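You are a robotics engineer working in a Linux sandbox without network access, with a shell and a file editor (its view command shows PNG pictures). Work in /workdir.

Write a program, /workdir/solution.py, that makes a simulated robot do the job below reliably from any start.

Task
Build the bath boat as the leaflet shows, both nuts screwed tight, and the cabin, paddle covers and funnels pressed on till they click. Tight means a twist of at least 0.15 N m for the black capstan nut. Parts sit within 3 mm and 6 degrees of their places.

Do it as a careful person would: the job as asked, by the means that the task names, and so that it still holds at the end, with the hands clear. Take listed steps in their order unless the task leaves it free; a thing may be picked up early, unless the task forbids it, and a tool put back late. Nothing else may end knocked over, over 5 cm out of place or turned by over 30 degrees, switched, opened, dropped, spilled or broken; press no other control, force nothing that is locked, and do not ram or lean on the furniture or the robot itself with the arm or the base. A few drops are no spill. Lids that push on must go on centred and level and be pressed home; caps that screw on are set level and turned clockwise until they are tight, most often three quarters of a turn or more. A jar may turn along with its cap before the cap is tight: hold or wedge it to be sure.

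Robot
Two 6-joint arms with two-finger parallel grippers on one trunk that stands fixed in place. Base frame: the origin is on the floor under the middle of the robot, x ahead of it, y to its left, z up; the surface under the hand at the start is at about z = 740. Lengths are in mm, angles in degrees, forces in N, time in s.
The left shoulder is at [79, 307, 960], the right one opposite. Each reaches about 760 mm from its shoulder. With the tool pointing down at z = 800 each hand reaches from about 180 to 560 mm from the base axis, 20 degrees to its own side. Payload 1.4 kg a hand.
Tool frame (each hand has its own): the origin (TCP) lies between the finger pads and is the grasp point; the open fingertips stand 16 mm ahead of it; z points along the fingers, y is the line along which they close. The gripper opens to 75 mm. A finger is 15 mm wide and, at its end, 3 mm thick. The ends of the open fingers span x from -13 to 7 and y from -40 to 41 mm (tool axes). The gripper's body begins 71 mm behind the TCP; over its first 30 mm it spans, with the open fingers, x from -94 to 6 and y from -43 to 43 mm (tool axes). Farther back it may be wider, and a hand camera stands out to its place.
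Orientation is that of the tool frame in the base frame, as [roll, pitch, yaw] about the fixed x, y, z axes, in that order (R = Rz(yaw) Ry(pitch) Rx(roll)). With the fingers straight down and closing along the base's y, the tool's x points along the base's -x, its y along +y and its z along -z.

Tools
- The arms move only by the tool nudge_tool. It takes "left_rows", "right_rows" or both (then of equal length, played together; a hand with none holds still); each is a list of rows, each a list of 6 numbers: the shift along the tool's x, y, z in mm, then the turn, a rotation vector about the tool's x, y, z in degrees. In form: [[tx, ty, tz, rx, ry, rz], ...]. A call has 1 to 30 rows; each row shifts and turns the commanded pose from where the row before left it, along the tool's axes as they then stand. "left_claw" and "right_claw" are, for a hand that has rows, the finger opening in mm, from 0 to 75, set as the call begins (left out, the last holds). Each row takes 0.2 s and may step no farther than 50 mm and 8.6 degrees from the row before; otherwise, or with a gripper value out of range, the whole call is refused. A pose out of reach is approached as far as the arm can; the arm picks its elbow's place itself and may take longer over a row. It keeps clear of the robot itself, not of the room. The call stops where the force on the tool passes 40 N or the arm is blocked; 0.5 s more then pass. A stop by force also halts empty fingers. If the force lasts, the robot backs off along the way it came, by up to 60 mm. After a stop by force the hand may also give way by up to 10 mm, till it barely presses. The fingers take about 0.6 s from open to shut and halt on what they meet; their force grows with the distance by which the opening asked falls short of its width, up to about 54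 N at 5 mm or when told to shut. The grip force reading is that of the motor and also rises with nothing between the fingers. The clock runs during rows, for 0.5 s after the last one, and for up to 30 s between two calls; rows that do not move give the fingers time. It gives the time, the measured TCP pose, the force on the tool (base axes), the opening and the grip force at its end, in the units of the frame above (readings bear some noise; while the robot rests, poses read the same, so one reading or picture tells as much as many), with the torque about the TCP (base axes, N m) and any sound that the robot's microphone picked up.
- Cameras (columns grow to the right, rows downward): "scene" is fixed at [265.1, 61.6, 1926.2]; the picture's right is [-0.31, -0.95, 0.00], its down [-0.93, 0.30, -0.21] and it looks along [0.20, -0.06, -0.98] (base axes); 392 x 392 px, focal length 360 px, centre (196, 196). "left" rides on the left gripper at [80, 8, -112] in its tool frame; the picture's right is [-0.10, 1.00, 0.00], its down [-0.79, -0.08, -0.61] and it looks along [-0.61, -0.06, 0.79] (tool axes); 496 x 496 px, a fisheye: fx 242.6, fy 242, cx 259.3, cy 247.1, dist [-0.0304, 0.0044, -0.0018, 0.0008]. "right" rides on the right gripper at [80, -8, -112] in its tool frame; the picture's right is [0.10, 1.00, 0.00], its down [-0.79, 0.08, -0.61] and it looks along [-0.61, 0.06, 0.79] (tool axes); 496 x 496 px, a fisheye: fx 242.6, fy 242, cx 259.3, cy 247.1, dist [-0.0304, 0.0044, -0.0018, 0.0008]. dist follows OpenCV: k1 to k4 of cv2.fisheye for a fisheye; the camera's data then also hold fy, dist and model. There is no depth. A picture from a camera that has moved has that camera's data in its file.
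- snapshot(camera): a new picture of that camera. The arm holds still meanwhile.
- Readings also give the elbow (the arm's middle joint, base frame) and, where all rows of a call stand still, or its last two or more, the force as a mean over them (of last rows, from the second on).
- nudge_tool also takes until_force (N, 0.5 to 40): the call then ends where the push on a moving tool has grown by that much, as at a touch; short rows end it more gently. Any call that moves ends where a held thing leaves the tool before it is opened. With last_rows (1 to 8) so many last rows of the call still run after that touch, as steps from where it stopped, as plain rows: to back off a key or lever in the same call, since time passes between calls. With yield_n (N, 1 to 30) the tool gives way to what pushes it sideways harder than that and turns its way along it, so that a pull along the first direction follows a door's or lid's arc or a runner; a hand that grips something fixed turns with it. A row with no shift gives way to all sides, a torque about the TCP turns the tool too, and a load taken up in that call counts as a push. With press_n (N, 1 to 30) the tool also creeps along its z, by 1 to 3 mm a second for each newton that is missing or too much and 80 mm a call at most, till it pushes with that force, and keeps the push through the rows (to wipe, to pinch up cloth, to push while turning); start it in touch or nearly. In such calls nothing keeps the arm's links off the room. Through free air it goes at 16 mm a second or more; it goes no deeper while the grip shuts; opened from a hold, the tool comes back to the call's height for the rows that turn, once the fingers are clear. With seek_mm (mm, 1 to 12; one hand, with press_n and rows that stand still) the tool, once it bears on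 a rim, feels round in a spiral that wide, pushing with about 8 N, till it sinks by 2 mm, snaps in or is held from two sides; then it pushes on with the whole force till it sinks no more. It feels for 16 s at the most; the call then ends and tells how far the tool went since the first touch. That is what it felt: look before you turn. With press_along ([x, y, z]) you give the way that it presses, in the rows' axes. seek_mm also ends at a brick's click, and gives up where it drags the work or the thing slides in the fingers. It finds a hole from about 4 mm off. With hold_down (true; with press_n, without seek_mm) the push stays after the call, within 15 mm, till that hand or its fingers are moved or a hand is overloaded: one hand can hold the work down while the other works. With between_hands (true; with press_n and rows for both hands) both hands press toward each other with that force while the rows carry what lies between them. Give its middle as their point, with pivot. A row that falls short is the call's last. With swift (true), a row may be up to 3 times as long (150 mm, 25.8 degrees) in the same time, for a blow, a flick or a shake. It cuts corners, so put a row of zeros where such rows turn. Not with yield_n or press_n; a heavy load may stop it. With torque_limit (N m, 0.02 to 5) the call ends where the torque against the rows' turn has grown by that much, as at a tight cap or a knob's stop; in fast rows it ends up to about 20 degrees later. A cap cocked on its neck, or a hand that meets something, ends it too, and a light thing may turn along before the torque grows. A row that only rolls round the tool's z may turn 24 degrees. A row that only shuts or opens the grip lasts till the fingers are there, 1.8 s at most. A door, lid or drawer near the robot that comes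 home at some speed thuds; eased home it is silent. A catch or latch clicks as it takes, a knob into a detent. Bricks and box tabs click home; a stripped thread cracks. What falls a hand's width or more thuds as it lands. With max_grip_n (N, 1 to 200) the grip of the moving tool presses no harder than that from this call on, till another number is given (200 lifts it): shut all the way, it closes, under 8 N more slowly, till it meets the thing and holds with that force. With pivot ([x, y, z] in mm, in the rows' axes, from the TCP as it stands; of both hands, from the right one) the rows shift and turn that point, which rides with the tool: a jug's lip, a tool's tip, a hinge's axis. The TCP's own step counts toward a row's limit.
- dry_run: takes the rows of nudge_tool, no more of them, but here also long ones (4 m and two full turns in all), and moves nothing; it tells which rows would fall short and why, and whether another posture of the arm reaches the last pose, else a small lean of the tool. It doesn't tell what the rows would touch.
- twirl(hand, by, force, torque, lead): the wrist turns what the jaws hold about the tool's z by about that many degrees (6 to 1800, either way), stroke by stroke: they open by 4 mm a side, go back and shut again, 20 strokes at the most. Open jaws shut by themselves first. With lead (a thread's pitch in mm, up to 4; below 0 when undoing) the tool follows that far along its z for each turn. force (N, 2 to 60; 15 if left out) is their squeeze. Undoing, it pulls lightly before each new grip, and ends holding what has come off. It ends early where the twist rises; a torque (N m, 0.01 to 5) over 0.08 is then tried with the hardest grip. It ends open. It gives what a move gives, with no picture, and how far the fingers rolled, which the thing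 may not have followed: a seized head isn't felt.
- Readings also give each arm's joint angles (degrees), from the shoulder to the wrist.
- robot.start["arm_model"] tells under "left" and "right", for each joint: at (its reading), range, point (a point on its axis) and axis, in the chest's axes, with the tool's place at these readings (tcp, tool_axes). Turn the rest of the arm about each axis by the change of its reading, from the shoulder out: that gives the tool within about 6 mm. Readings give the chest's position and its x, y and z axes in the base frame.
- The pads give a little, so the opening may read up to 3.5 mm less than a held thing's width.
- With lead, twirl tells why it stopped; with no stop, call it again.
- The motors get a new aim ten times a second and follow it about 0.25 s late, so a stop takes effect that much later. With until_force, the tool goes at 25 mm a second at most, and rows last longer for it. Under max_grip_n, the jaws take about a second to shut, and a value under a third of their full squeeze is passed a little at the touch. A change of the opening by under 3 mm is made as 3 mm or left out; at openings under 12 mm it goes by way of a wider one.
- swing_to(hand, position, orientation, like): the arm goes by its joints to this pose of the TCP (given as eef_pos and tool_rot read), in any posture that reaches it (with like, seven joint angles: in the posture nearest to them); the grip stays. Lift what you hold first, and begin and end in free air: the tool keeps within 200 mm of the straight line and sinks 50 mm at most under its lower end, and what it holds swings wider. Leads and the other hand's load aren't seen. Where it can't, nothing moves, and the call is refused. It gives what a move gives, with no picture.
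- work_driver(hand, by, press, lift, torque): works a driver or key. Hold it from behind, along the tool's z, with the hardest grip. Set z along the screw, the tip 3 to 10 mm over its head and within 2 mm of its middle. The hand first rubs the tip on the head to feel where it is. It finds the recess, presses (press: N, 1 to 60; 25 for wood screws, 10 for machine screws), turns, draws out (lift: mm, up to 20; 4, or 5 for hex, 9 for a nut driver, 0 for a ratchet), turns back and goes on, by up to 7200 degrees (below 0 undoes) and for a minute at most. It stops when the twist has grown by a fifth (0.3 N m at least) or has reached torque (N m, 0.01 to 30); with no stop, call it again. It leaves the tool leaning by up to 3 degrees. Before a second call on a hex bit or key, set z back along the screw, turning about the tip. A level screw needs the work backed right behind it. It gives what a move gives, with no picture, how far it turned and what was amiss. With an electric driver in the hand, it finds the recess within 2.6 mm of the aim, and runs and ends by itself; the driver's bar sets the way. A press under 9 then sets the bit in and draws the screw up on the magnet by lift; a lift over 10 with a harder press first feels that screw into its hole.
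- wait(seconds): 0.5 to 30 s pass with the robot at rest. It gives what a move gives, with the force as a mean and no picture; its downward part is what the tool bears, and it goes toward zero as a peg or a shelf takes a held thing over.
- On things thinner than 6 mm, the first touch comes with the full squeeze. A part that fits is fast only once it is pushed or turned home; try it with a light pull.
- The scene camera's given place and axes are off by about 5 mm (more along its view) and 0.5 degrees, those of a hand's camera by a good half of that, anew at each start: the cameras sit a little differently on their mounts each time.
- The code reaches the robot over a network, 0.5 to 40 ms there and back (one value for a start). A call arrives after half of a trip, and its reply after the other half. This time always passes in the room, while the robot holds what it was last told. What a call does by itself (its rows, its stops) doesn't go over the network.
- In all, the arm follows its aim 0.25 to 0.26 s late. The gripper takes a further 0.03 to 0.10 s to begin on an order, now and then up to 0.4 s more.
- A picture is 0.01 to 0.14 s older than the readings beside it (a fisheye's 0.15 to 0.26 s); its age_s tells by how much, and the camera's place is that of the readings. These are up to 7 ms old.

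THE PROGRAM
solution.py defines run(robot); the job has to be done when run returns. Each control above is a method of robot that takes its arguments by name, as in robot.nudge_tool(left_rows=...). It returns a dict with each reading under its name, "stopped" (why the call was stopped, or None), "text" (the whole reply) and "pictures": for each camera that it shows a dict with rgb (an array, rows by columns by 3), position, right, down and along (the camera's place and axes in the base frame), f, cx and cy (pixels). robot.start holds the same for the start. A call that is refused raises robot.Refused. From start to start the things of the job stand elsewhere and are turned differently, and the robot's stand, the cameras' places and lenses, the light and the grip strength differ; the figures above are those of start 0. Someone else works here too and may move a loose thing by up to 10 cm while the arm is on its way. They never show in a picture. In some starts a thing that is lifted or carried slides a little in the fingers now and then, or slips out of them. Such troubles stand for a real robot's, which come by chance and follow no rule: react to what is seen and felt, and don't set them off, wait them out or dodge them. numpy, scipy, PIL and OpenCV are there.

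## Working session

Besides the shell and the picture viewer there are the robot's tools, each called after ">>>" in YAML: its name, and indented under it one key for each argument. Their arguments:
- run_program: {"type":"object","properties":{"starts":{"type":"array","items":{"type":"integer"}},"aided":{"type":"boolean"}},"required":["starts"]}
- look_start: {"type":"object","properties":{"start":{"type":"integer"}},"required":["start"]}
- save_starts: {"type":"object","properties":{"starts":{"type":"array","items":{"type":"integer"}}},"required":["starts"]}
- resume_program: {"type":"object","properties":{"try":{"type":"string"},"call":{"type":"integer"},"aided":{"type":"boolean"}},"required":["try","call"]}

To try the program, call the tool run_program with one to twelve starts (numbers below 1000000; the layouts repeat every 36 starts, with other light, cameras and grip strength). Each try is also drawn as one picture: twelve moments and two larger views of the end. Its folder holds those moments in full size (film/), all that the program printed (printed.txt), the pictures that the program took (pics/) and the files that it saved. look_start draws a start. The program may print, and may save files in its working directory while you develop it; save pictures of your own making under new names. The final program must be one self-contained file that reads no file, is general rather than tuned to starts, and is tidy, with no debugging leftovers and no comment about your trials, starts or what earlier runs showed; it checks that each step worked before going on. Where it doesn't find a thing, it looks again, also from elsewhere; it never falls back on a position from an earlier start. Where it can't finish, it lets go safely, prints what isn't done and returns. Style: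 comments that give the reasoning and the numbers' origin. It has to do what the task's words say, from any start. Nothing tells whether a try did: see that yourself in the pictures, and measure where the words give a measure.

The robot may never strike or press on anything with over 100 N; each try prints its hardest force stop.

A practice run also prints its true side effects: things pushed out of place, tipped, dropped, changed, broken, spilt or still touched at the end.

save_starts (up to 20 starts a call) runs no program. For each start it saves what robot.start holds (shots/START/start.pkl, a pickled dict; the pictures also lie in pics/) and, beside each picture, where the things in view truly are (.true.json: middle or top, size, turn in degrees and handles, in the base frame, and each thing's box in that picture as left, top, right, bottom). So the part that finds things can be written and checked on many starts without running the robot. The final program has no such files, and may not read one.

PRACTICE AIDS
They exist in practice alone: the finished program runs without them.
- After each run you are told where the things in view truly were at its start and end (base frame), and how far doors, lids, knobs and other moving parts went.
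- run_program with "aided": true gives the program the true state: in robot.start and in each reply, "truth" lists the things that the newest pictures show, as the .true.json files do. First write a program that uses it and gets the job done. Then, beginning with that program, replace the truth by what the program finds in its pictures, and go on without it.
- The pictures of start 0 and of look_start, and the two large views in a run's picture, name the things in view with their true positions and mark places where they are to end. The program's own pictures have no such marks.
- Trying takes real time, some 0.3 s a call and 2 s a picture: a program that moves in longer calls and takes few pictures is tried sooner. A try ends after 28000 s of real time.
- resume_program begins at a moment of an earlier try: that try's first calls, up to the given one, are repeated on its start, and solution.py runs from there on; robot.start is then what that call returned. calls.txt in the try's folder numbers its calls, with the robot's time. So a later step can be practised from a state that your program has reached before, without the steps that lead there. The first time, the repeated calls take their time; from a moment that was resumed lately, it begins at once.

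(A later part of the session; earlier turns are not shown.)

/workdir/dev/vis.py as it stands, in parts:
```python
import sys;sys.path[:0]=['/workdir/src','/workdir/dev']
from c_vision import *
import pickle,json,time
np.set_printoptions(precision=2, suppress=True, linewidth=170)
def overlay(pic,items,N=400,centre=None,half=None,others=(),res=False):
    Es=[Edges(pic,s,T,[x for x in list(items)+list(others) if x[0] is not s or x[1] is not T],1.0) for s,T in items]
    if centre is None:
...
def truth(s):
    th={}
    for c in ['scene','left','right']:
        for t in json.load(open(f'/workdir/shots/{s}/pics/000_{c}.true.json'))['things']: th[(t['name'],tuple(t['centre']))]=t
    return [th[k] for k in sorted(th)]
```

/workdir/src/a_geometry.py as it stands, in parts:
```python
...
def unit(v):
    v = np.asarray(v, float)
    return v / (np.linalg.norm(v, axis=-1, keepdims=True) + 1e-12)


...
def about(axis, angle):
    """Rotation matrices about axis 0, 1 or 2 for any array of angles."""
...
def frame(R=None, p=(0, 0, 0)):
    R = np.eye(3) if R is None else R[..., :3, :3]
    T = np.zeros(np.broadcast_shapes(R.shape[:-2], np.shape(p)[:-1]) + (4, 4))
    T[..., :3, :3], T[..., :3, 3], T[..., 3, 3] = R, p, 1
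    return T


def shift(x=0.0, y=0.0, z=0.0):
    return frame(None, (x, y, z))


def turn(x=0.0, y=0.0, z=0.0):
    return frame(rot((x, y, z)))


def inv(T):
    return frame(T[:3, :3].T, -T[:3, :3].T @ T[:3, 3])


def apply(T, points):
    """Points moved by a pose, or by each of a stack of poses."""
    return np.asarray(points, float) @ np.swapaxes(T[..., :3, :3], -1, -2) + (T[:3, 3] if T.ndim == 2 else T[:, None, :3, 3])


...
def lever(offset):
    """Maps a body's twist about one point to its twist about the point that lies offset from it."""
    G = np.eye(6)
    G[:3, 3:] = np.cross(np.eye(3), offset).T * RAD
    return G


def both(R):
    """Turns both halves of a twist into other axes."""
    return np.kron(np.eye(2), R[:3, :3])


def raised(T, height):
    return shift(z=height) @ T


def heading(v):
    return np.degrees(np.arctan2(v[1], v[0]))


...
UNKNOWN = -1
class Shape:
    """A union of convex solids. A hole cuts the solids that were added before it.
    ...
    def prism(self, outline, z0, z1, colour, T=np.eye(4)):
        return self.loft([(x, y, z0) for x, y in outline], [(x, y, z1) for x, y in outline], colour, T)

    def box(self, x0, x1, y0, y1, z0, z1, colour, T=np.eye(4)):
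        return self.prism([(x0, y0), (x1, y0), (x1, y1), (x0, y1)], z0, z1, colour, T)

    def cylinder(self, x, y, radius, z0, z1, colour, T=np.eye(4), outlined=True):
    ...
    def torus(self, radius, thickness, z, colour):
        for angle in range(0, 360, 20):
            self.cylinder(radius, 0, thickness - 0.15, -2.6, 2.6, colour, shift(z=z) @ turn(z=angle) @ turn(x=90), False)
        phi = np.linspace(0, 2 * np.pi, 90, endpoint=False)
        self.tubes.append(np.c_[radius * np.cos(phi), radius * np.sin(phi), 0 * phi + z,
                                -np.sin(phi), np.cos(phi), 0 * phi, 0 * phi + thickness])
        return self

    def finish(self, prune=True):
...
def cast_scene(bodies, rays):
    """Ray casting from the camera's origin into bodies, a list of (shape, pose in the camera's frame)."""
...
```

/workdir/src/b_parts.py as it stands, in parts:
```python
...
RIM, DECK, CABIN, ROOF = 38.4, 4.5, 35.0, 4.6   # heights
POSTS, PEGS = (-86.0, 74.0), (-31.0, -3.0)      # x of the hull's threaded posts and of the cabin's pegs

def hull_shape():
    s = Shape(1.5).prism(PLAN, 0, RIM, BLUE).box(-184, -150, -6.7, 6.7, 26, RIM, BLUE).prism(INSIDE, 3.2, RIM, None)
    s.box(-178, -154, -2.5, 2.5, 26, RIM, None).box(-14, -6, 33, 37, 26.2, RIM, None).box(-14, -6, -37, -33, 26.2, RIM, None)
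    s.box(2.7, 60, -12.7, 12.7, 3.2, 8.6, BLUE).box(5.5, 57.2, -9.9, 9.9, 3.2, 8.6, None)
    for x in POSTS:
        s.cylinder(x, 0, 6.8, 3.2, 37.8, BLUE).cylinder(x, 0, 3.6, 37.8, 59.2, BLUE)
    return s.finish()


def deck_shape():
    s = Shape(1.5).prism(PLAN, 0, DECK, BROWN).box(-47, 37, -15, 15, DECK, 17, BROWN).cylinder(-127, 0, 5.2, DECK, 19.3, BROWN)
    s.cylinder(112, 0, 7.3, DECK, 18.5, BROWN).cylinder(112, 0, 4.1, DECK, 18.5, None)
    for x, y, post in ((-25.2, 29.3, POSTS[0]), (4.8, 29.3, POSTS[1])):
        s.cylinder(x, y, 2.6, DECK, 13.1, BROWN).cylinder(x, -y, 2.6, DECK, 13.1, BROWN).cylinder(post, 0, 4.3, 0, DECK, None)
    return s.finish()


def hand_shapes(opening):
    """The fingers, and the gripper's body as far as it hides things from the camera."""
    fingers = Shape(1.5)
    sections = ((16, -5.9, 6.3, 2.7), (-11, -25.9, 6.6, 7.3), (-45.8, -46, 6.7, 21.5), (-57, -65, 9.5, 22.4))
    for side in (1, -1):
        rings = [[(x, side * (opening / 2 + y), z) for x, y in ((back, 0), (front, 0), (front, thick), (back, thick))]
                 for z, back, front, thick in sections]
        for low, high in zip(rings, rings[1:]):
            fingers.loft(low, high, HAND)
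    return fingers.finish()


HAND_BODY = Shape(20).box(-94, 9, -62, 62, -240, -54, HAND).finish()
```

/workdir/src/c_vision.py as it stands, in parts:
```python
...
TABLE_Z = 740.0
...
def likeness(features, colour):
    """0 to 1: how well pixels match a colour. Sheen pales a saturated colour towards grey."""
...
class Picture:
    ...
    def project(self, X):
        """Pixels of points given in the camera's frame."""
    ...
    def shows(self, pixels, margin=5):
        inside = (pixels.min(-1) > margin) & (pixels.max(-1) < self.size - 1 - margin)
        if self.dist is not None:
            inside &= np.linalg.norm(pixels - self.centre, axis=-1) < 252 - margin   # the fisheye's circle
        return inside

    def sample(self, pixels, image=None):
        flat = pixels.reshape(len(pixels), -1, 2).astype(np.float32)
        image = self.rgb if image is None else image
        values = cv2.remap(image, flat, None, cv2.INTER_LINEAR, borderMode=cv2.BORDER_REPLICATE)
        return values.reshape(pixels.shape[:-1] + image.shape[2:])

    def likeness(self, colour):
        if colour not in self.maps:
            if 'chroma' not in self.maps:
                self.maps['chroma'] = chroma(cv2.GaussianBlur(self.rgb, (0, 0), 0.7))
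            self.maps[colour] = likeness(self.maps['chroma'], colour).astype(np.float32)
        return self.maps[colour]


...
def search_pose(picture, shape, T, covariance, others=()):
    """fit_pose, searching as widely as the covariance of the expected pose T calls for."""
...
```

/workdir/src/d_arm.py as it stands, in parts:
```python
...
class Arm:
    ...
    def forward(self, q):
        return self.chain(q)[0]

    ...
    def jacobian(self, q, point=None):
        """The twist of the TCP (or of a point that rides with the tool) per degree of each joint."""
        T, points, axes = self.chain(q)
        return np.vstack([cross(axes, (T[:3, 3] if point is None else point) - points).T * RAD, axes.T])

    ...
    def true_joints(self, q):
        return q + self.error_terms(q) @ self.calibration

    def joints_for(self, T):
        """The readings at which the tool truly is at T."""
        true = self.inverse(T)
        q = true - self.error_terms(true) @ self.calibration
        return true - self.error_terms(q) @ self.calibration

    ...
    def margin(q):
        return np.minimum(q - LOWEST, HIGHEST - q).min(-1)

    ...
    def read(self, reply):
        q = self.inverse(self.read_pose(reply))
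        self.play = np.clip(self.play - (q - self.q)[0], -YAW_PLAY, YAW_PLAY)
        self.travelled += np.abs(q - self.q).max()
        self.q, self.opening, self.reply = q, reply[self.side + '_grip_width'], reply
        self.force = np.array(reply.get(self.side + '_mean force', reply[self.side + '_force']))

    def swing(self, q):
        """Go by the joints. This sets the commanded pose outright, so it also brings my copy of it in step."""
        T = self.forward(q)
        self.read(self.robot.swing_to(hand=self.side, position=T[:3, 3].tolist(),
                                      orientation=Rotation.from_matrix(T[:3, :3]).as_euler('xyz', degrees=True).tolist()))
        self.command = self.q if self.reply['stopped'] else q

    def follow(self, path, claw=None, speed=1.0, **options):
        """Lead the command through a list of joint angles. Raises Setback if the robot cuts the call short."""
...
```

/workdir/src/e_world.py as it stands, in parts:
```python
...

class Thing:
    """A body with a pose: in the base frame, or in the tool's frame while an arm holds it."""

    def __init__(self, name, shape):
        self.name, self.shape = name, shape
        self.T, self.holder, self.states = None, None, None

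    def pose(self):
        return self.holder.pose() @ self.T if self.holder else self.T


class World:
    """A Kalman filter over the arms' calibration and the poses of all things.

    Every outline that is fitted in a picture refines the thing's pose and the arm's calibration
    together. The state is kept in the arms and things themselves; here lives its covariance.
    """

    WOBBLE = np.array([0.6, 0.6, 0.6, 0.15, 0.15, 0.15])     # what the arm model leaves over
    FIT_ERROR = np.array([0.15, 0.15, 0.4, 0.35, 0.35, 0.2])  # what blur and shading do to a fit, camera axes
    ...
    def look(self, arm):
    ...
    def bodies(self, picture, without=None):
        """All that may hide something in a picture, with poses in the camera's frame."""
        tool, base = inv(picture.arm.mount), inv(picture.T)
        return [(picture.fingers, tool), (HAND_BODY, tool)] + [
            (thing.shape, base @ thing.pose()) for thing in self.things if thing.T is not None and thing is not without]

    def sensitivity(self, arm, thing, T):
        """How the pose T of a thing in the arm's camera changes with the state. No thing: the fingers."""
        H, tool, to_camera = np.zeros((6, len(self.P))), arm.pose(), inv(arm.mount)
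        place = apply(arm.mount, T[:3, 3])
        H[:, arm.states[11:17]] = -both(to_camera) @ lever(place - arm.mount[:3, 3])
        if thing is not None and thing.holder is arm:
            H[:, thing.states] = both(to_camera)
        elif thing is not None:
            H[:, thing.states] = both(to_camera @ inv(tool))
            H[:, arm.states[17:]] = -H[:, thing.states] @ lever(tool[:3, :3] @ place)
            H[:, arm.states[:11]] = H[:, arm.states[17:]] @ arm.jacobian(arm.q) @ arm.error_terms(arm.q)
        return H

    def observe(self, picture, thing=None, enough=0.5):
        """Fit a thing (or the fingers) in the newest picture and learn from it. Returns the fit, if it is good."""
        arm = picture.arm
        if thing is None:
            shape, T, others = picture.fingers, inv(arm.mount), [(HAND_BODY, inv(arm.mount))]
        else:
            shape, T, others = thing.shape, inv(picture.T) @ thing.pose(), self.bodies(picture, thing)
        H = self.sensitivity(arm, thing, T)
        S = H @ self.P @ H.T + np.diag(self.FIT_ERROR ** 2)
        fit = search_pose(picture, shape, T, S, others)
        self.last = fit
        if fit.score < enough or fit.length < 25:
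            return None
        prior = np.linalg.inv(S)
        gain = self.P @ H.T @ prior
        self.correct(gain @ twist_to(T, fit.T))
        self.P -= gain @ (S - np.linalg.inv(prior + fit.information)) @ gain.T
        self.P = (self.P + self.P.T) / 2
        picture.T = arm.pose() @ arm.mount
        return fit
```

View /workdir/tmp/m.png

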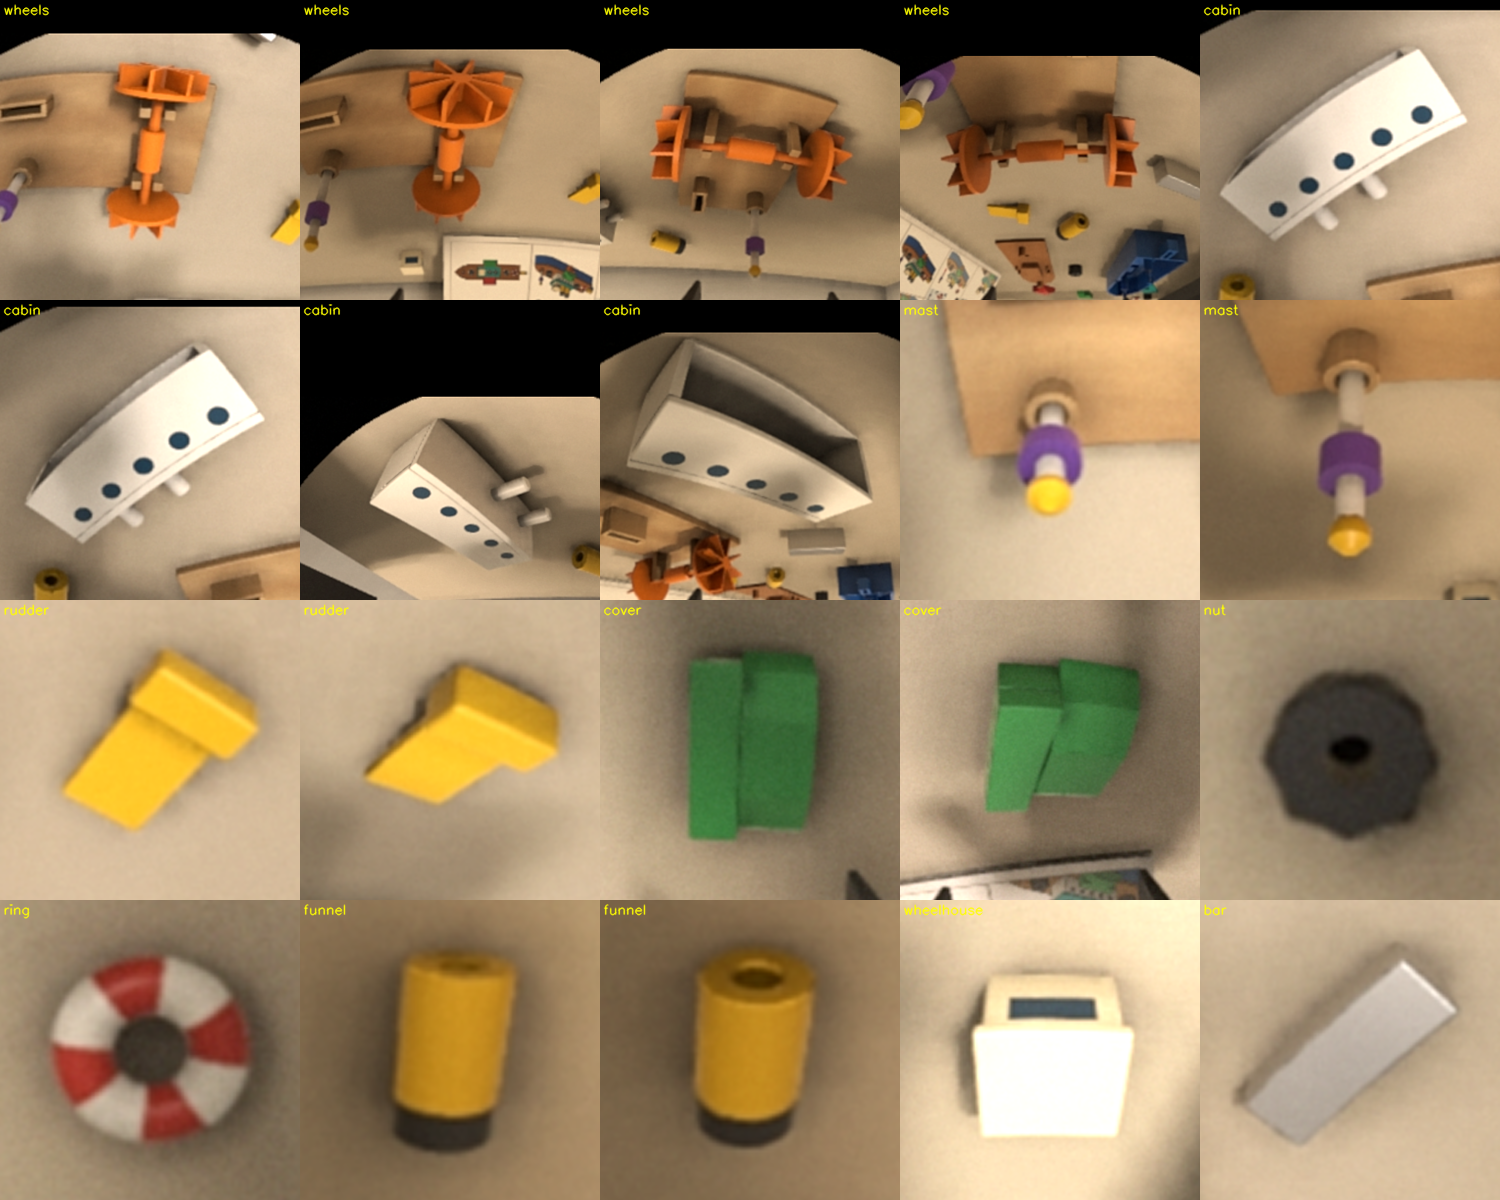

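```bash
cd /workdir && python3 - <<'EOF'
import re
s=open('src/b_parts.py').read()
new='''def rudder_shape():
    return Shape().box(-11.4, 11.4, -1.5, 1.5, 0, 35.3, YELLOW).box(-13.5, 13.5, -6.5, 6.5, 35.3, 47, YELLOW).finish()


def wheels_shape():
    s = Shape().cylinder(0, 0, 3, -39, 39, ORANGE, turn(x=90)).cylinder(0, 0, 6.4, -14.2, 14.2, ORANGE, turn(x=90))
    for side in (90, -90):   # the paddles may stand at any angle, so the space they sweep has no set colour
        s.cylinder(0, 0, 23.5, 42.3, 54, GLARE, turn(x=side), False).cylinder(0, 0, 24, 39, 42.3, ORANGE, turn(x=side))
    return s.finish()


def bar_shape():
    return Shape().box(-25, 25, -8.8, 8.8, 0, 19.6, STEEL).finish()


def nut_shape():
    return Shape().cylinder(0, 0, 13, 0, 19, BLACK).cylinder(0, 0, 4.3, 0, 19, None).finish()


def cabin_shape():
    s = Shape().box(-47, 47, -19.5, 19.5, 0, CABIN, WHITE).box(-44, 44, -16.5, 16.5, 0, CABIN - 3, None)
    for x in PEGS:
        s.cylinder(x, 0, 3.7, CABIN, 53, WHITE)
    for x in range(-34, 35, 17):
        for side in (90, -90):
            s.cylinder(0, 0, 3.7, 19.5, 19.8, PANE, shift(x, 0, 23.1) @ turn(x=side))
    return s.finish()


def cover_shape(colour):
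    arch = [(-31, 0), (-25.6, 10.9), (-12.1, 17.9), (12.1, 17.9), (25.6, 10.9), (31, 0)]
    return Shape().box(-28, 28, 3.2, 18.3, 0, 16.4, colour).prism(arch, 18.25, -3.2, colour, turn(x=90)).finish()


def roof_shape():
    s = Shape().box(-53, 53, -24, 24, 0, ROOF, TEAL).box(21.6, 41.6, -10.2, 10.2, ROOF, 15.4, TEAL)
    for x in PEGS:
        s.cylinder(x, 0, 4.3, 0, ROOF, None)
    return s.finish()


def funnel_shape():
    return Shape().cylinder(0, 0, 10.6, 0, 32.4, YELLOW).cylinder(0, 0, 10.6, 32.4, 42, BLACK).cylinder(0, 0, 4.6, 0, 20, None).finish()


def wheelhouse_shape():
    s = Shape().box(-14, 14, -14, 14, 0, 25.5, CREAM).box(-15.5, 15.5, -15.5, 15.5, 25.5, 28, CREAM)
    for angle in range(0, 360, 90):
        s.box(14, 14.3, -9, 9, 12.2, 21.1, PANE, turn(z=angle))
    return s.finish()


def ring_shape():
    return Shape().torus(12.4, 5.1, 5.1, STRIPED).finish()


def mast_shape():
    s = Shape().cylinder(0, 0, 3.6, 0, 72, WHITE).cylinder(0, 0, 8, 45.7, 57, PURPLE)
    return s.cylinder(0, 0, 4.5, 72, 79, YELLOW, outlined=False).finish()


def hand_shapes('''
s=s.replace('def hand_shapes(',new)
s=s.replace('''    sections = ((16, -5.9, 6.3, 2.7), (-11, -25.9, 6.6, 7.3), (-45.8, -46, 6.7, 21.5), (-57, -65, 9.5, 22.4))
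''','').replace('in sections]','in FINGER]')
s=s.replace('''def hull_shape''','''# A finger's sections: z, x of its back and of its front, thickness.
FINGER = ((16, -5.9, 6.3, 2.7), (-11, -25.9, 6.6, 7.3), (-45.8, -46, 6.7, 21.5), (-57, -65, 9.5, 22.4))


def hull_shape''',1)
s+='''

def resting(shape, R):
    """The pose in which a shape, turned by R, lies on the plane z = 0 with its middle over the origin."""
    middle = apply(R, shape.middle)
    return shift(-middle[0], -middle[1], -apply(R, shape.corners)[:, 2].min()) @ R


class Thing:
    """A body with a pose: in the base frame, or in the tool's frame while an arm holds it.

    colours: those that give it away in a picture. rests: the ways it can lie.
    folds: how often it looks the same in a turn about its own z (0: round).
    """

    def __init__(self, name, shape, colours=(), rests=(turn(),), folds=1, height=0.0):
        self.name, self.shape, self.colours, self.folds = name, shape, colours, folds
        self.rests = [raised(resting(shape, R), height) for R in rests]
        self.T, self.holder, self.states = None, None, None

    def pose(self):
        return self.holder.pose() @ self.T if self.holder else self.T


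def kit():
    nut, funnel = nut_shape(), funnel_shape()
    on_side = (turn(x=90), turn(x=-90))
    return [
        Thing('hull', hull_shape(), [BLUE]),
        Thing('deck', deck_shape(), [BROWN]),
        Thing('wheels', wheels_shape(), [ORANGE], folds=2, height=10),
        Thing('rudder', rudder_shape(), [YELLOW], [turn(x=82)], 2),
        Thing('ballast bar', bar_shape(), [STEEL], folds=2),
        Thing('first nut', nut, [BLACK], folds=0),
        Thing('second nut', nut, [BLACK], folds=0),
        Thing('cabin', cabin_shape(), [WHITE, PANE], (turn(),) + on_side),
        Thing('green cover', cover_shape(GREEN), [GREEN]),
        Thing('red cover', cover_shape(RED), [RED]),
        Thing('roof', roof_shape(), [TEAL]),
        Thing('first funnel', funnel, [YELLOW], (turn(), turn(x=90)), 0),
        Thing('second funnel', funnel, [YELLOW], (turn(), turn(x=90)), 0),
        Thing('wheelhouse', wheelhouse_shape(), [PANE], folds=4),
        Thing('life ring', ring_shape(), [RED], folds=0),
        Thing('mast', mast_shape(), [PURPLE], folds=0, height=8)]
'''
open('src/b_parts.py','w').write(s)
s=open('src/e_world.py').read()
a=s.index('class Thing:');b=s.index('class World:')
s=s[:a]+s[b:]
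s=s.replace('arm.jacobian(arm.q) @','arm.jacobian(arm.true_joints(arm.q)) @')
open('src/e_world.py','w').write(s)
EOF
cat > src/f_search.py <<'EOF'
from e_world import *

# ------------------------------------------------------------------- finding


def on_plane(picture, pixels, z):
    """Where the rays through these pixels meet a level plane; far off if they don't."""
    rays = picture.rays(pixels) @ picture.T[:3, :3].T
    return picture.T[:3, 3] + rays * ((z - picture.T[2, 3]) / np.minimum(rays[..., 2:], -0.02))


def hand_mask(picture):
    """The pixels that the hand itself hides, or that lie outside the fisheye's circle."""
    if 'hand' not in picture.maps:
        steps = np.arange(0, picture.size, 4) + 1.5
        pixels = np.stack(np.meshgrid(steps, steps), -1).reshape(-1, 2)
        tool = inv(picture.arm.mount)
        hidden = np.isfinite(cast_scene([(picture.fingers, tool), (HAND_BODY, tool)], picture.rays(pixels))[0])
        hidden = (hidden | ~picture.shows(pixels, 2)).reshape(len(steps), -1).astype(np.uint8)
        picture.maps['hand'] = cv2.resize(cv2.dilate(hidden, np.ones((3, 3))), (picture.size,) * 2,
                                          interpolation=cv2.INTER_NEAREST) > 0
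    return picture.maps['hand']


def patches(picture, thing):
    """The places where a patch of the thing's colours suggests that it lies."""
    like = np.max([picture.likeness(colour) for colour in thing.colours], axis=0)
    mask = ((like > 0.5) & (like > picture.likeness(TABLE)) & ~hand_mask(picture)).astype(np.uint8)
    mask = cv2.morphologyEx(mask, cv2.MORPH_CLOSE, np.ones((3, 3)))
    count, labels, stats, centres = cv2.connectedComponentsWithStats(mask)
    height = apply(thing.rests[-1], thing.shape.middle)[2]
    side = np.sort(thing.shape.high - thing.shape.low)
    places = []
    for i in np.argsort(-stats[1:, 4]) + 1:
        place = on_plane(picture, centres[i], TABLE_Z + height)
        distance = np.linalg.norm(place - picture.T[:3, 3])
        area = stats[i, 4] * (distance / picture.focal[0]) ** 2
        if stats[i, 4] >= 8 and distance < 750 and thing.least < area < 2 * side[1] * side[2]:
            places.append(place)
    return places


def region_match(picture, thing, T, reach):
    """Paint the thing at pose T and slide that over the picture by up to reach mm.

    Returns a score (1: every pixel has its colour and none of them lies just outside) and the pose.
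    """
    shape, seen = thing.shape, inv(picture.T) @ T
    pixels = picture.project(apply(seen, shape.corners))
    step = max(1.0, np.ptp(pixels, axis=0).max() / 48)
    slide = int(reach * picture.focal[0] / np.linalg.norm(apply(seen, shape.middle)) / step) + 1
    columns, rows = (np.arange(a - (3 + slide) * step, b + (3 + slide) * step, step) for a, b in zip(pixels.min(0), pixels.max(0)))
    grid = np.stack(np.meshgrid(columns, rows), -1)
    inner = grid[slide:-slide, slide:-slide]
    painted = cast_scene([(shape, seen)], picture.rays(inner.reshape(-1, 2)))[1].reshape(inner.shape[:2])
    solid = painted != UNKNOWN
    known = picture.shows(grid, 1) & (picture.sample(grid, hand_mask(picture).astype(np.float32)) < 0.5)
    around = (cv2.dilate(solid.astype(np.uint8), np.ones((5, 5))) > 0) & ~solid
    table = picture.sample(grid, picture.likeness(TABLE))

    def correlate(values, template):
        return cv2.matchTemplate((values * known).astype(np.float32), template.astype(np.float32), cv2.TM_CCORR)

    colours = set(painted[solid]) - {GLARE}
    if not colours:
        return 0.0, T
    like = {colour: picture.sample(grid, picture.likeness(colour)) for colour in colours}
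    total = sum(correlate(like[colour] - 0.5 * table, painted == colour) for colour in colours)
    total = total - correlate(np.max([like[colour] for colour in colours], axis=0) * (1 - table), around)
    total /= (solid & (painted != GLARE)).sum()
    row, column = np.unravel_index(np.argmax(total), total.shape)
    middle = apply(T, shape.middle)
    pixel = picture.project(apply(seen, shape.middle)) + step * (np.array([column, row]) - slide)
    return float(total[row, column]), shift(*(on_plane(picture, pixel, middle[2]) - middle)) @ T


def sightings(world, picture, thing, near=None, within=0.0):
    """All that looks like the thing in a picture, as (score, pose), the best first."""
    found = []
    for place in patches(picture, thing):
        if near is not None and np.linalg.norm((place - near)[:2]) > within:
            continue
        guesses = []
        for rest in thing.rests:
            upright = rest[2, 2] > 0.99
            span = 360 if not upright else 360 / thing.folds if thing.folds else 1
            for yaw in np.arange(0, span, 15):
                T = shift(place[0], place[1], TABLE_Z) @ turn(z=yaw) @ rest
                guesses.append(region_match(picture, thing, T, 8 + 0.5 * thing.shape.radius))
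        guesses.sort(key=lambda guess: -guess[0])
        fitted = []
        for score, T in guesses[:4]:
            if score > 0.2:
                fitted.append(lay(world, picture, thing, T))
        if fitted:
            found.append(max(fitted, key=lambda guess: guess[0]))
    return sorted(found, key=lambda guess: -guess[0])


def lay(world, picture, thing, T):
    """Refine a guess of a thing lying on the table. Returns a score and the pose."""
    seen = inv(picture.T) @ T
    G = both(inv(picture.T)) @ lever(T[:3, 3] - apply(T, thing.shape.middle)) * [3, 3, 0.3, 0.3, 0.3, 6]
    covariance = G @ G.T + world.doubt(picture, T)
    fit = search_pose(picture, thing.shape, seen, covariance, world.bodies(picture, thing)[:2])
    T = picture.T @ fit.T
    return fit.score * min(1.0, max(region_match(picture, thing, T, 0)[0], 0) / 0.6), T
EOF
cat > src/g_motion.py <<'EOF'
from f_search import *

# -------------------------------------------------------------------- motion


def finger_points(opening):
    """Points all over the fingers, closest together near their tips."""
    z = np.array([16, 13, 10, 6, 2, -3, -8, -14, -20, -27, -34, -41, -49, -57, -68.0])
    sections = np.array(FINGER)[::-1]
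    back, front, thick = (np.interp(z, sections[:, 0], sections[:, k]) for k in (1, 2, 3))
    return np.vstack([np.c_[back + a * (front - back), side * (opening / 2 + b * thick), z]
                      for side in (1, -1) for a in (0, 0.33, 0.67, 1) for b in (0, 1)])


def body_points():
    """Points on the gripper's body and on its camera, which stands out by 15 mm beyond its lens."""
    def skin(low, high, step):
        grid = np.stack(np.meshgrid(*[np.linspace(a, b, int((b - a) / step) + 2) for a, b in zip(low, high)]), -1).reshape(-1, 3)
        return grid[((grid == low) | (grid == high)).any(1)]
    camera = apply(shift(80, 0, -112) @ turn(y=-37.7), skin((-17, -28, -25), (17, 28, 5), 20))
    return np.vstack([skin((-94, -46, -205), (8, 46, -71), 30), camera])


BODY_POINTS = body_points()


def in_bounds(T):
    """Whether the hand, at each of these poses, keeps off the shelf in front of the robot's chest."""
    points = apply(T, BODY_POINTS)
    return (points[..., 0] > 145).all(-1)


def viewpoints(arm, target, distance, lowest, count=800):
    """Joint angles from which the camera sees the target from that distance, just beyond the fingertips."""
    pitch, side, roll = np.random.default_rng(0).uniform((150, -35, -100), (215, 35, 100), (count, 3)).T
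    R = about(2, heading(target - arm.shoulder) + 0 * roll) @ about(1, pitch) @ about(0, side) @ about(2, roll)
    T = frame(R, target - R @ apply(arm.mount, distance * unit([0, -0.4, 1])))
    q = arm.joints_for(T)
    points = apply(T, np.vstack([BODY_POINTS, finger_points(75)[::15]]))
    good = (arm.margin(q) > 4) & in_bounds(T) & (points[..., 2].min(1) > lowest) & (np.abs(points[..., 1]).max(1) < 480)
    good &= (points[..., 0].max(1) < 620)
    return q[good]
EOF
python3 - <<'EOF'
s=open('/workdir/src/e_world.py').read()
s=s.replace('''    def observe(self''','''    def doubt(self, picture, T):
        """The covariance of where a known pose T appears in the picture, as far as it is due to the arm."""
        probe = self.things[0]
        H = self.sensitivity(picture.arm, probe, inv(picture.T) @ T)
        H[:, probe.states] = 0
        return H @ self.P @ H.T + np.diag(self.FIT_ERROR ** 2)

    def observe(self''')
open('/workdir/src/e_world.py','w').write(s)
s=open('/workdir/src/b_parts.py').read()
s=s.replace('''        self.T, self.holder, self.states = None, None, None
''','''        side = np.sort(shape.high - shape.low)
        self.least = 0.04 * side[1] * side[2] if name in ('wheelhouse', 'mast', 'life ring') else 0.15 * side[0] * side[2]
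        self.T, self.holder, self.states = None, None, None
''')
open('/workdir/src/b_parts.py','w').write(s)
EOF
cat > dev/t_find.py <<'EOF'
from vis import *
from g_motion import *
class R:
    def snapshot(self,camera): return self.start
things=kit()
for s in range(8):
    r=R();r.start=pickle.load(open(f'/workdir/shots/{s}/start.pkl','rb'))
    w=World(r,things)
    for arm in w.arms:
        pic=w.look(arm);t0=time.time();f=w.observe(pic)
        S=sightings(w,pic,things[0]);print(s,arm.side,f and round(f.score,2),[(round(a,2),T[:3,3].round(),round(heading(T[:3,0]))) for a,T in S],[(t['centre'],t['yaw']) for t in truth(s) if 'hull' in t['name']],round(time.time()-t0,2))
print(len(BODY_POINTS),len(finger_points(3)))
for d in (250,300,400):
  for x in (300,450,560):
    print(d,x,len(viewpoints(arm,np.array([x,80,760.]),d,860)))
EOF
cd dev; export OMP_NUM_THREADS=1 OPENBLAS_NUM_THREADS=1; python3 t_find.py
```

```text
0 left None [(0.69, array([422., -91., 732.]), 123)] [([467.0, -81.0, 770.0], 124.0)] 0.85
0 right 0.78 [(0.89, array([445., -61., 734.]), 128), (0.89, array([445., -61., 734.]), 127)] [([467.0, -81.0, 770.0], 124.0)] 2.3
1 left 0.67 [(0.83, array([369., 128., 733.]), -87)] [([385.0, 164.0, 770.0], -86.0)] 1.25
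1 right 0.71 [(0.83, array([368., 145., 729.]), -85)] [([385.0, 164.0, 770.0], -86.0)] 1.23
2 left 0.77 [(0.81, array([281.,  55., 735.]), 80)] [([298.0, 32.0, 770.0], 83.0)] 1.38
2 right 0.77 [(0.82, array([278.,  36., 729.]), 89)] [([298.0, 32.0, 770.0], 83.0)] 1.41
3 left 0.7 [(0.78, array([361., 116., 736.]), 71)] [([354.0, 108.0, 770.0], 70.0)] 1.67
3 right None [(0.78, array([334., 126., 725.]), 72)] [([354.0, 108.0, 770.0], 70.0)] 0.72
4 left 0.79 [(0.81, array([458., 135., 728.]), 97)] [([471.0, 118.0, 770.0], 97.0)] 1.33
4 right 0.64 [(0.76, array([456., 145., 731.]), 98)] [([471.0, 118.0, 770.0], 97.0)] 0.69
5 left 0.73 [(0.78, array([419.,  61., 730.]), -103)] [([437.0, 81.0, 770.0], -100.0)] 1.26
5 right 0.78 [(0.82, array([419.,  60., 726.]), -99)] [([437.0, 81.0, 770.0], -100.0)] 1.14
6 left 0.74 [(0.79, array([472.,  61., 714.]), -91)] [([487.0, 49.0, 770.0], -93.0)] 1.28
6 right 0.8 [(0.83, array([471.,  24., 722.]), -93), (0.83, array([471.,  24., 722.]), -93)] [([487.0, 49.0, 770.0], -93.0)] 2.54
7 left 0.64 [(0.82, array([455.,  53., 723.]), -95)] [([478.0, 74.0, 770.0], -94.0)] 1.26
7 right 0.71 [(0.82, array([458.,  56., 724.]), -92), (0.82, array([458.,  56., 724.]), -92)] [([478.0, 74.0, 770.0], -94.0)] 2.28
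148 240
250 300 86
250 450 54
250 560 2
300 300 152
300 450 201
300 560 74
400 300 85
400 450 130
400 560 83
```

```bash
cd /workdir && df -h . | tail -1; du -sh runs tmp shots; ls runs/009_start2/pics | head -6; ls runs/009_start2/pics | wc -l; cat runs/009_start2/pics/$(ls runs/009_start2/pics | grep json | sed -n 5p); echo; head -c 900 runs/011_start9/calls.txt; echo; python3 -c "
import pickle
log,pics=pickle.load(open('runs/009_start2/left.pkl','rb'))
print(log[3] if not isinstance(log[3],tuple) else log[3]); print({k:v for k,v in pics[0].items() if k!='rgb'})
" | cut -c1-2500
```

```text
/dev/vda        252G  2.5G   79G   3% /
849M	runs
212M	tmp
55M	shots
000_left.json
000_left.png
000_right.json
000_right.png
000_scene.json
000_scene.png
478
{"position": [366.8, 60.5, 967.5], "right": [0.5257, -0.8507, 0.0007], "down": [-0.6628, -0.4091, 0.627], "along": [-0.5332, -0.3301, -0.779], "f": 242.6, "cx": 259.3, "cy": 247.1, "fy": 242.0, "dist": [-0.0304, 0.0044, -0.0018, 0.0008], "model": "fisheye", "age_s": 0.179}
1 1.3 s swing_to
2 2.3 s swing_to
3 3.4 s swing_to
4 4.1 s nudge_tool
5 4.8 s nudge_tool
6 5.5 s nudge_tool
7 6.3 s nudge_tool
8 7.0 s nudge_tool
9 7.7 s nudge_tool
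10 8.4 s nudge_tool
11 9.2 s nudge_tool
12 9.9 s nudge_tool
13 10.6 s nudge_tool
14 11.3 s nudge_tool
15 12.1 s nudge_tool
16 12.8 s nudge_tool
17 13.5 s nudge_tool
18 14.2 s nudge_tool
19 14.9 s nudge_tool
20 15.7 s nudge_tool
21 16.4 s nudge_tool
22 17.1 s nudge_tool
23 17.8 s nudge_tool
24 18.6 s nudge_tool
25 19.3 s nudge_tool
26 20.0 s nudge_tool
27 20.7 s nudge_tool
28 21.5 s swing_to
29 22.4 s nudge_tool
30 23.1 s nudge_tool
31 24.1 s nudge_tool
32 24.8 s nudge_tool
33 25.7 s nudge_tool
34 26.4 s nudge_tool
35 27.4 s nudge_tool
36 28.1 s nudge_tool
37 29.0 s nudge_tool
38 29.7 s nudge_tool
39 30.6 s nudge_tool
40 31.4 s nudge_tool
41 32.3 s nudge_tool
42 33.0 s nudge_tool
43 34.0 s nudge_tool
44 34.7 s nudge_tool
45 35
(array([[ 7.99451689e-01,  5.98077797e-01,  5.63910092e-02,
         3.02979220e+02],
       [ 5.99978318e-01, -7.90229514e-01, -1.24753088e-01,
         7.54135965e+00],
       [-3.00502124e-02,  1.33567450e-01, -9.90584030e-01,
         9.05978296e+02],
       [ 0.00000000e+00,  0.00000000e+00,  0.00000000e+00,
         1.00000000e+00]]), {'stopped': None, 'text': 't: 9.9\nleft_eef_pos: [302.9, 6.5, 903.0]\nleft_tool_rot: [172.7, 2.1, 36.6]\nleft_force: [1.7, -2.2, 0.1]\nleft_torque: [-0.01, 0.01, -0.01]\nleft_grip_width: 75.0\nleft_grip_force: 0.0\nleft_joint angles: [56.3, 19.2, 0.0, 99.8, 53.5, 88.3, -86.9]\nleft_elbow: [119.1, 211.1, 1209.0]\nright_eef_pos: [305.6, -331.8, 979.3]\nright_tool_rot: [-179.7, 0.3, 179.8]\nright_force: [2.9, -0.5, 1.0]\nright_torque: [-0.04, -0.04, -0.02]\nright_grip_width: 75.0\nright_grip_force: 0.0\nright_joint angles: [-6.1, 3.9, 0.0, 100.7, 75.1, 90.3, -6.0]\nright_elbow: [98.0, -304.2, 1222.9]\nchest position: [-0.0, -0.1, 960.0]\nchest axes: [[1.0, 0.0, 0.0], [0.0, 1.0, 0.0], [0.0, 0.0, 1.0]]\nhead pan, tilt: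 [-0.4, 63.3]', 't': 9.9, 'left_eef_pos': [302.9, 6.5, 903.0], 'left_tool_rot': [172.7, 2.1, 36.6], 'left_force': [1.7, -2.2, 0.1], 'left_torque': [-0.01, 0.01, -0.01], 'left_grip_width': 75.0, 'left_grip_force': 0.0, 'left_joint angles': [56.3, 19.2, 0.0, 99.8, 53.5, 88.3, -86.9], 'left_elbow': [119.1, 211.1, 1209.0], 'right_eef_pos': [305.6, -331.8, 979.3], 'right_tool_rot': [-179.7, 0.3, 179.8], 'right_force': [2.9, -0.5, 1.0], 'right_torque': [-0.04, -0.04, -0.02], 'right_grip_width': 75.0, 'right_grip_force': 0.0, 'right_joint angles': [-6.1, 3.9, 0.0, 100.7, 75.1, 90.3, -6.0], 'right_elbow': [98.0, -304.2, 1222.9], 'chest position': [-0.0, -0.1, 960.0], 'chest axes': [[1.0, 0.0, 0.0], [0.0, 1.0, 0.0], [0.0, 0.0, 1.0]], 'head pan, tilt': [-0.4, 63.3], 'truth': [{'name': 'blue boat hull', 'centre': [298.0, 32.0, 770.0], 'size': [334.0, 74.0, 60.0], 'yaw': 83.0, 'tilt': 0, 'foot_top_z': [740.0, 800.0]}, {'name': 'steel ballast bar', 'centre': [295.0, -239.0, 750.0], 'size': [50.0, 18.0, 20.0], 'yaw': 156.0, 'tilt': 0, 'foot_top_z': [740.0, 760.0]}, {'name': 'orange paddle wheels', 'centre': [403.0, -301.0, 774.0], 'size': [48.0, 108.0, 48.0], 'yaw': -93.0, 'tilt': 15, 'foot_top_z': [745.0, 803.0]}, {'name': 'yellow rudder', 'centre': [465.0, -172.0, 745.0], 'size': [28.0, 14.0, 47.0], 'yaw': -102.0, 'tilt': 82, 'foot_top_z': [735.0, 756.0]}, {'name': 'brown boat deck', 'centre': [502.0, 30.0, 751.0], 'size': [300.0, 74.0, 22.0], 'yaw': 85.0, 'tilt': 0, 'foot_top_z': [740.0, 762.0]}, {'name': 'teal cabin roof', 'centre': [226.0, 281.0, 748.0], 'size': [106.0, 48.0, 16.0], 'yaw': -69.0, 'tilt': 0, 'foot_top_z': [740.0, 756.0]}, {'name': 'cream wheelhouse', 'centre': [646.0, -349.0, 754.0], 'size': [31.0, 31.0, 28.0], '
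{'position': array([452.7, 159.4, 936. ]), 'right': array([ 0.6486, -0.7393, -0.1809]), 'down': array([-0.2715, -0.4469,  0.8524]), 'along': array([-0.7111, -0.5036, -0.4905]), 'f': 242.6, 'cx': 259.3, 'cy': 247.1, 'fy': 242.0, 'dist': array([-0.0304,  0.0044, -0.0018,  0.0008]), 'model': 'fisheye', 'age_s': 0.197, 'T': array([[ 5.84879511e-01,  7.08655655e-01, -3.94617689e-01,
         3.55600000e+02],
       [ 7.30048966e-01, -6.71935043e-01, -1.24626664e-01,
         9.25000000e+01],
       [-3.53474844e-01, -2.15198653e-01, -9.10354367e-01,
         8.65400000e+02],
       [ 0.00000000e+00,  0.00000000e+00,  0.00000000e+00,
         1.00000000e+00]]), 'q': array([  33.1,   36.9,   82.5,   76.7,   71.3, -100.7]), 'tag': 'rand', 'hand': 'left', 'grip': 75.0, 'w': array([ 2.5,  1.2, -1.5, -2.5, -2.5,  2.5]), 'cmd': array([[ 5.83156774e-01,  7.05714836e-01, -4.02361463e-01,
         3.55299595e+02],
       [ 7.32821341e-01, -6.70745564e-01, -1.14338402e-01,
         9.53998535e+01],
       [-3.50572473e-01, -2.28181853e-01, -9.08312712e-01,
         8.64557538e+02],
       [ 0.00000000e+00,  0.00000000e+00,  0.00000000e+00,
         1.00000000e+00]]), 'r': 't: 8.9\nleft_eef_pos: [355.6, 92.5, 865.4]\nleft_tool_rot: [-166.7, 20.7, 51.3]\nleft_force: [-1.0, -0.6, 1.0]\nleft_mean force: [0.18, -0.43, 0.19]\nleft_torque: [0.0, 0.01, 0.05]\nleft_grip_width: 75.0\nleft_grip_force: 0.1\nleft_joint angles: [33.1, 36.9, 0.0, 82.5, 76.7, 71.3, -100.7]\nleft_elbow: [209.0, 202.0, 1171.1]\nright_eef_pos: [305.6, -331.8, 979.3]\nright_tool_rot: [-179.7, 0.3, 179.8]\nright_force: [0.9, -0.6, 0.4]\nright_mean force: [1.48, 0.21, 0.48]\nright_torque: [-0.06, -0.02, -0.01]\nright_grip_width: 75.0\nright_grip_force: 0.0\nright_joint angles: [-6.1, 3.9, 0.0, 100.7, 75.1, 90.3, -6.0]\nright_elbow: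 [98.0, -304.2, 1222.9]\nchest position: [-0.0, -0.1, 960.0]\nchest axes: [[1.0, 0.0, 0.0], [0.0, 1.0, 0.0], [0.0, 0.0, 1.0]]\nhead pan, tilt: [-0.4, 63.3]'}
```

```bash
cd /workdir && cat > dev/build.py <<'EOF'
# concatenates src/*.py into solution.py; with an argument appends dev/<arg>.py as a development tail
import glob,re,sys
parts=[]
for f in sorted(glob.glob('/workdir/src/[a-z]_*.py')):
    parts.append(re.sub(r'^from [a-z]_\w+ import \*\n','',open(f).read(),flags=re.M).strip('\n'))
text='\n\n\n'.join(parts)+'\n'
if len(sys.argv)>1:
    text="import os\nos.environ['OMP_NUM_THREADS']=os.environ['OPENBLAS_NUM_THREADS']='1'\n"+text+"\n\nimport sys\nsys.path.insert(0,'/workdir/dev')\nfrom harness import *\n"+open(f'/workdir/dev/{sys.argv[1]}.py').read()
open('/workdir/solution.py','w').write(text)
EOF
cat > dev/harness.py <<'EOF'
import pickle,cv2,numpy as np,time,traceback,copy
cv2.setNumThreads(1)
def pack(r):
    r=dict(r)
    if r.get('pictures'):
        r['pictures']={k:{**p,'rgb':cv2.imencode('.png',np.asarray(p['rgb']),[cv2.IMWRITE_PNG_COMPRESSION,1])[1]} for k,p in r['pictures'].items()}
    return r
def unpack(r):
    r=dict(r)
    if r.get('pictures'):
        r['pictures']={k:{**p,'rgb':cv2.imdecode(p['rgb'],cv2.IMREAD_COLOR)} for k,p in r['pictures'].items()}
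    return r
class Recorder:
    """Logs every call and its reply to calls.pkl (a stream of pickles)."""
    def __init__(s,robot):
        s.robot=robot;s.start=robot.start;s.Refused=robot.Refused;s.n=0;s.f=open('calls.pkl','wb');s.put('start',{},robot.start);s.last=robot.start
    def put(s,name,kw,r): pickle.dump((name,kw,pack(r)),s.f);s.f.flush()
    def __getattr__(s,name):
        if name.startswith('__'): raise AttributeError(name)
        def call(**kw):
            r=getattr(s.robot,name)(**kw);s.n+=1;s.put(name,kw,r);s.last=r;return r
        return call
def stream(path):
    L=[]
    with open(path,'rb') as f:
        while True:
            try: L.append(pickle.load(f))
            except EOFError: return L
class Ended(BaseException): pass
class Replay:
    class Refused(Exception): pass
    def __init__(s,run,n=0):
        s.L=stream(f'/workdir/runs/{run}/calls.pkl');s.start=unpack(s.L[0][2]);s.n=n
    def __getattr__(s,name):
        if name.startswith('__'): raise AttributeError(name)
        def call(**kw):
            s.n+=1
            if s.n>=len(s.L) or s.L[s.n][0]!=name: raise Ended((s.n,name))
            return unpack(s.L[s.n][2])
        return call
EOF
cat > src/h_job.py <<'EOF'
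from g_motion import *

# ----------------------------------------------------------------------- job

# Survey poses of the left hand (the right one's are mirrored): x, y, z, the way it faces, its lean backward.
LOOKOUTS = ((310, 300, 950, -45, 8), (300, 140, 940, 68, 15), (330, 330, 940, 25, 15), (460, 370, 925, 12, 8),
            (450, 170, 925, 0, 8), (310, 320, 940, -80, 15))


class Job:
    def __init__(self, robot):
        self.robot, self.things = robot, kit()
        self.world = World(robot, self.things)
        self.part = {thing.name: thing for thing in self.things}
        self.pictures = []

    def lookout(self, arm, k):
        x, y, z, facing, lean = LOOKOUTS[k]
        return arm.joints_for(shift(x, arm.sign * y, z) @ turn(z=arm.sign * facing) @ turn(y=180 + lean))

    def park(self, arm):
        arm.follow([PARKED + [12 * arm.sign, 0, 0, 0, 0, 0]], claw=75)

    def calibrate(self, arm):
        world, hull, deck = self.world, self.part['hull'], self.part['deck']
        arm.follow([self.lookout(arm, 0)])
        picture = world.look(arm)
        world.observe(picture)
        if hull.T is None:
            T = sightings(world, picture, hull)[0][1]
            world.place(hull, shift(T[0, 3], T[1, 3], TABLE_Z) @ turn(z=heading(T[:, 0])), [25, 25, 0.1, 0.05, 0.05, 6])
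        world.observe(picture, hull)
        self.pictures.append(picture)
        visited = [arm.q]
        for k in range(8):
            target = apply(hull.T, [60 * (k % 3 - 1), 0, 20])
            options = viewpoints(arm, target, (330, 260)[k % 2], TABLE_Z + 110)
            if len(options) == 0:
                continue
            apart = np.linalg.norm((options[:, None] - visited) * [1, 1, 1, 1, 1, 0.4], axis=2).min(1)
            q = options[np.argmax(apart) if k else np.argmin(apart)]
            arm.follow([self.lookout(arm, 0), q] if k else [q])
            visited.append(q)
            picture = world.look(arm)
            f = world.observe(picture)
            g = world.observe(picture, hull)
            print(arm.side, k, f and round(f.score, 2), round(world.last.score, 2), hull.T[:3, 3].round(1), arm.wobble.round(1))
            self.pictures.append(picture)

    def survey(self):
        for arm in self.world.arms:
            arm.swing(PARKED + [12 * arm.sign, 0, 0, 0, 0, 0])
        for arm in self.world.arms:
            self.calibrate(arm)
            arm.follow([self.lookout(arm, 0)])
            for k in range(1, len(LOOKOUTS)):
                arm.follow([self.lookout(arm, k)])
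                self.pictures.append(self.world.look(arm))
            self.park(arm)
EOF
cat > dev/tail_survey.py <<'EOF'
def run(robot):
    np.set_printoptions(precision=2,suppress=True,linewidth=170)
    import contextlib
    job=Job(Recorder(robot))
    with open('log.txt','w') as f, contextlib.redirect_stdout(f):
        job.survey()
    H=job.part['hull'].T;print(apply(H,[-17,0,30]),heading(H[:,0]),[a.calibration for a in job.world.arms])
EOF
python3 dev/build.py tail_survey; cd dev; export OMP_NUM_THREADS=1 OPENBLAS_NUM_THREADS=1; cat > t_l.py <<'EOF'
from vis import *
from h_job import *
class R: pass
r=R();r.start=pickle.load(open(f'/workdir/shots/0/start.pkl','rb'))
j=Job(r)
for arm in j.world.arms:
  for k in range(len(LOOKOUTS)):
    q=j.lookout(arm,k);P=apply(arm.forward(q),BODY_POINTS);print(q,arm.margin(q),P.min(0),P.max(0))
EOF
python3 t_l.py
```

```text
[ -9.01   8.38 102.95  73.89  85.26  35.72] 11.1088359117296 [ 227.22  181.46 1013.24] [ 428.49  383.83 1159.91]
[-16.52   4.22 112.05  63.89 105.07 -84.33] 21.11056804062146 [247.99  60.8  988.91] [ 397.45  290.4  1146.83]
[ 10.77  22.53  89.33  81.4   93.68 -13.77] 3.599159563588529 [251.56 273.51 991.82] [ 479.24  432.4  1146.79]
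[10.21 53.33 38.62 94.13 90.25 -1.77] -9.130279387266398 [364.1  323.51 995.89] [ 585.34  439.71 1140.05]
[-15.88  54.19  36.98  94.6   92.2  -15.74] -9.598316098609303 [357.9  123.65 995.56] [ 568.44  217.03 1140.59]
[-13.61   3.15 113.36  68.45  76.15  65.65] 16.546454548437453 [269.5  170.08 988.75] [ 381.11  397.02 1145.95]
[  9.01   8.38 102.95  73.89  94.74 -35.72] 11.1088359117296 [ 227.22 -383.83 1013.24] [ 428.49 -181.46 1159.91]
[ 16.52   4.22 112.05  63.89  74.93  84.33] 21.11056804062146 [ 247.99 -290.4   988.91] [ 397.45  -60.8  1146.83]
[-10.77  22.53  89.33  81.4   86.32  13.77] 3.599159563588529 [ 251.56 -432.4   991.82] [ 479.24 -273.51 1146.79]
[-10.21  53.33  38.62  94.13  89.75   1.77] -9.130279387266398 [ 364.1  -439.71  995.89] [ 585.34 -323.51 1140.05]
[15.88 54.19 36.98 94.6  87.8  15.74] -9.598316098609303 [ 357.9  -217.03  995.56] [ 568.44 -123.65 1140.59]
[ 13.61   3.15 113.36  68.45 103.85 -65.65] 16.546454548437453 [ 269.5  -397.02  988.75] [ 381.11 -170.08 1145.95]
```

```bash
cd /workdir && sed -i 's/(460, 370, 925, 12, 8)/(440, 370, 910, 15, -3)/; s/(450, 170, 925, 0, 8)/(425, 170, 910, 0, -3)/' src/h_job.py && python3 dev/build.py tail_survey; cd dev; export OMP_NUM_THREADS=1 OPENBLAS_NUM_THREADS=1; python3 t_l.py | head -6
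```

```text
[ -9.01   8.38 102.95  73.89  85.26  35.72] 11.1088359117296 [ 227.22  181.46 1013.24] [ 428.49  383.83 1159.91]
[-16.52   4.22 112.05  63.89 105.07 -84.33] 21.11056804062146 [247.99  60.8  988.91] [ 397.45  290.4  1146.83]
[ 10.77  22.53  89.33  81.4   93.68 -13.77] 3.599159563588529 [251.56 273.51 991.82] [ 479.24  432.4  1146.79]
[10.81 33.04 75.03 66.97 89.78 -4.18] 18.02864095222698 [323.66 313.57 989.38] [ 542.14  438.37 1131.93]
[-17.99  32.91  75.24  67.04  89.07 -17.96] 17.962447591947495 [311.92 122.95 989.06] [ 518.22  216.41 1132.18]
[-13.61   3.15 113.36  68.45  76.15  65.65] 16.546454548437453 [269.5  170.08 988.75] [ 381.11  397.02 1145.95]
```

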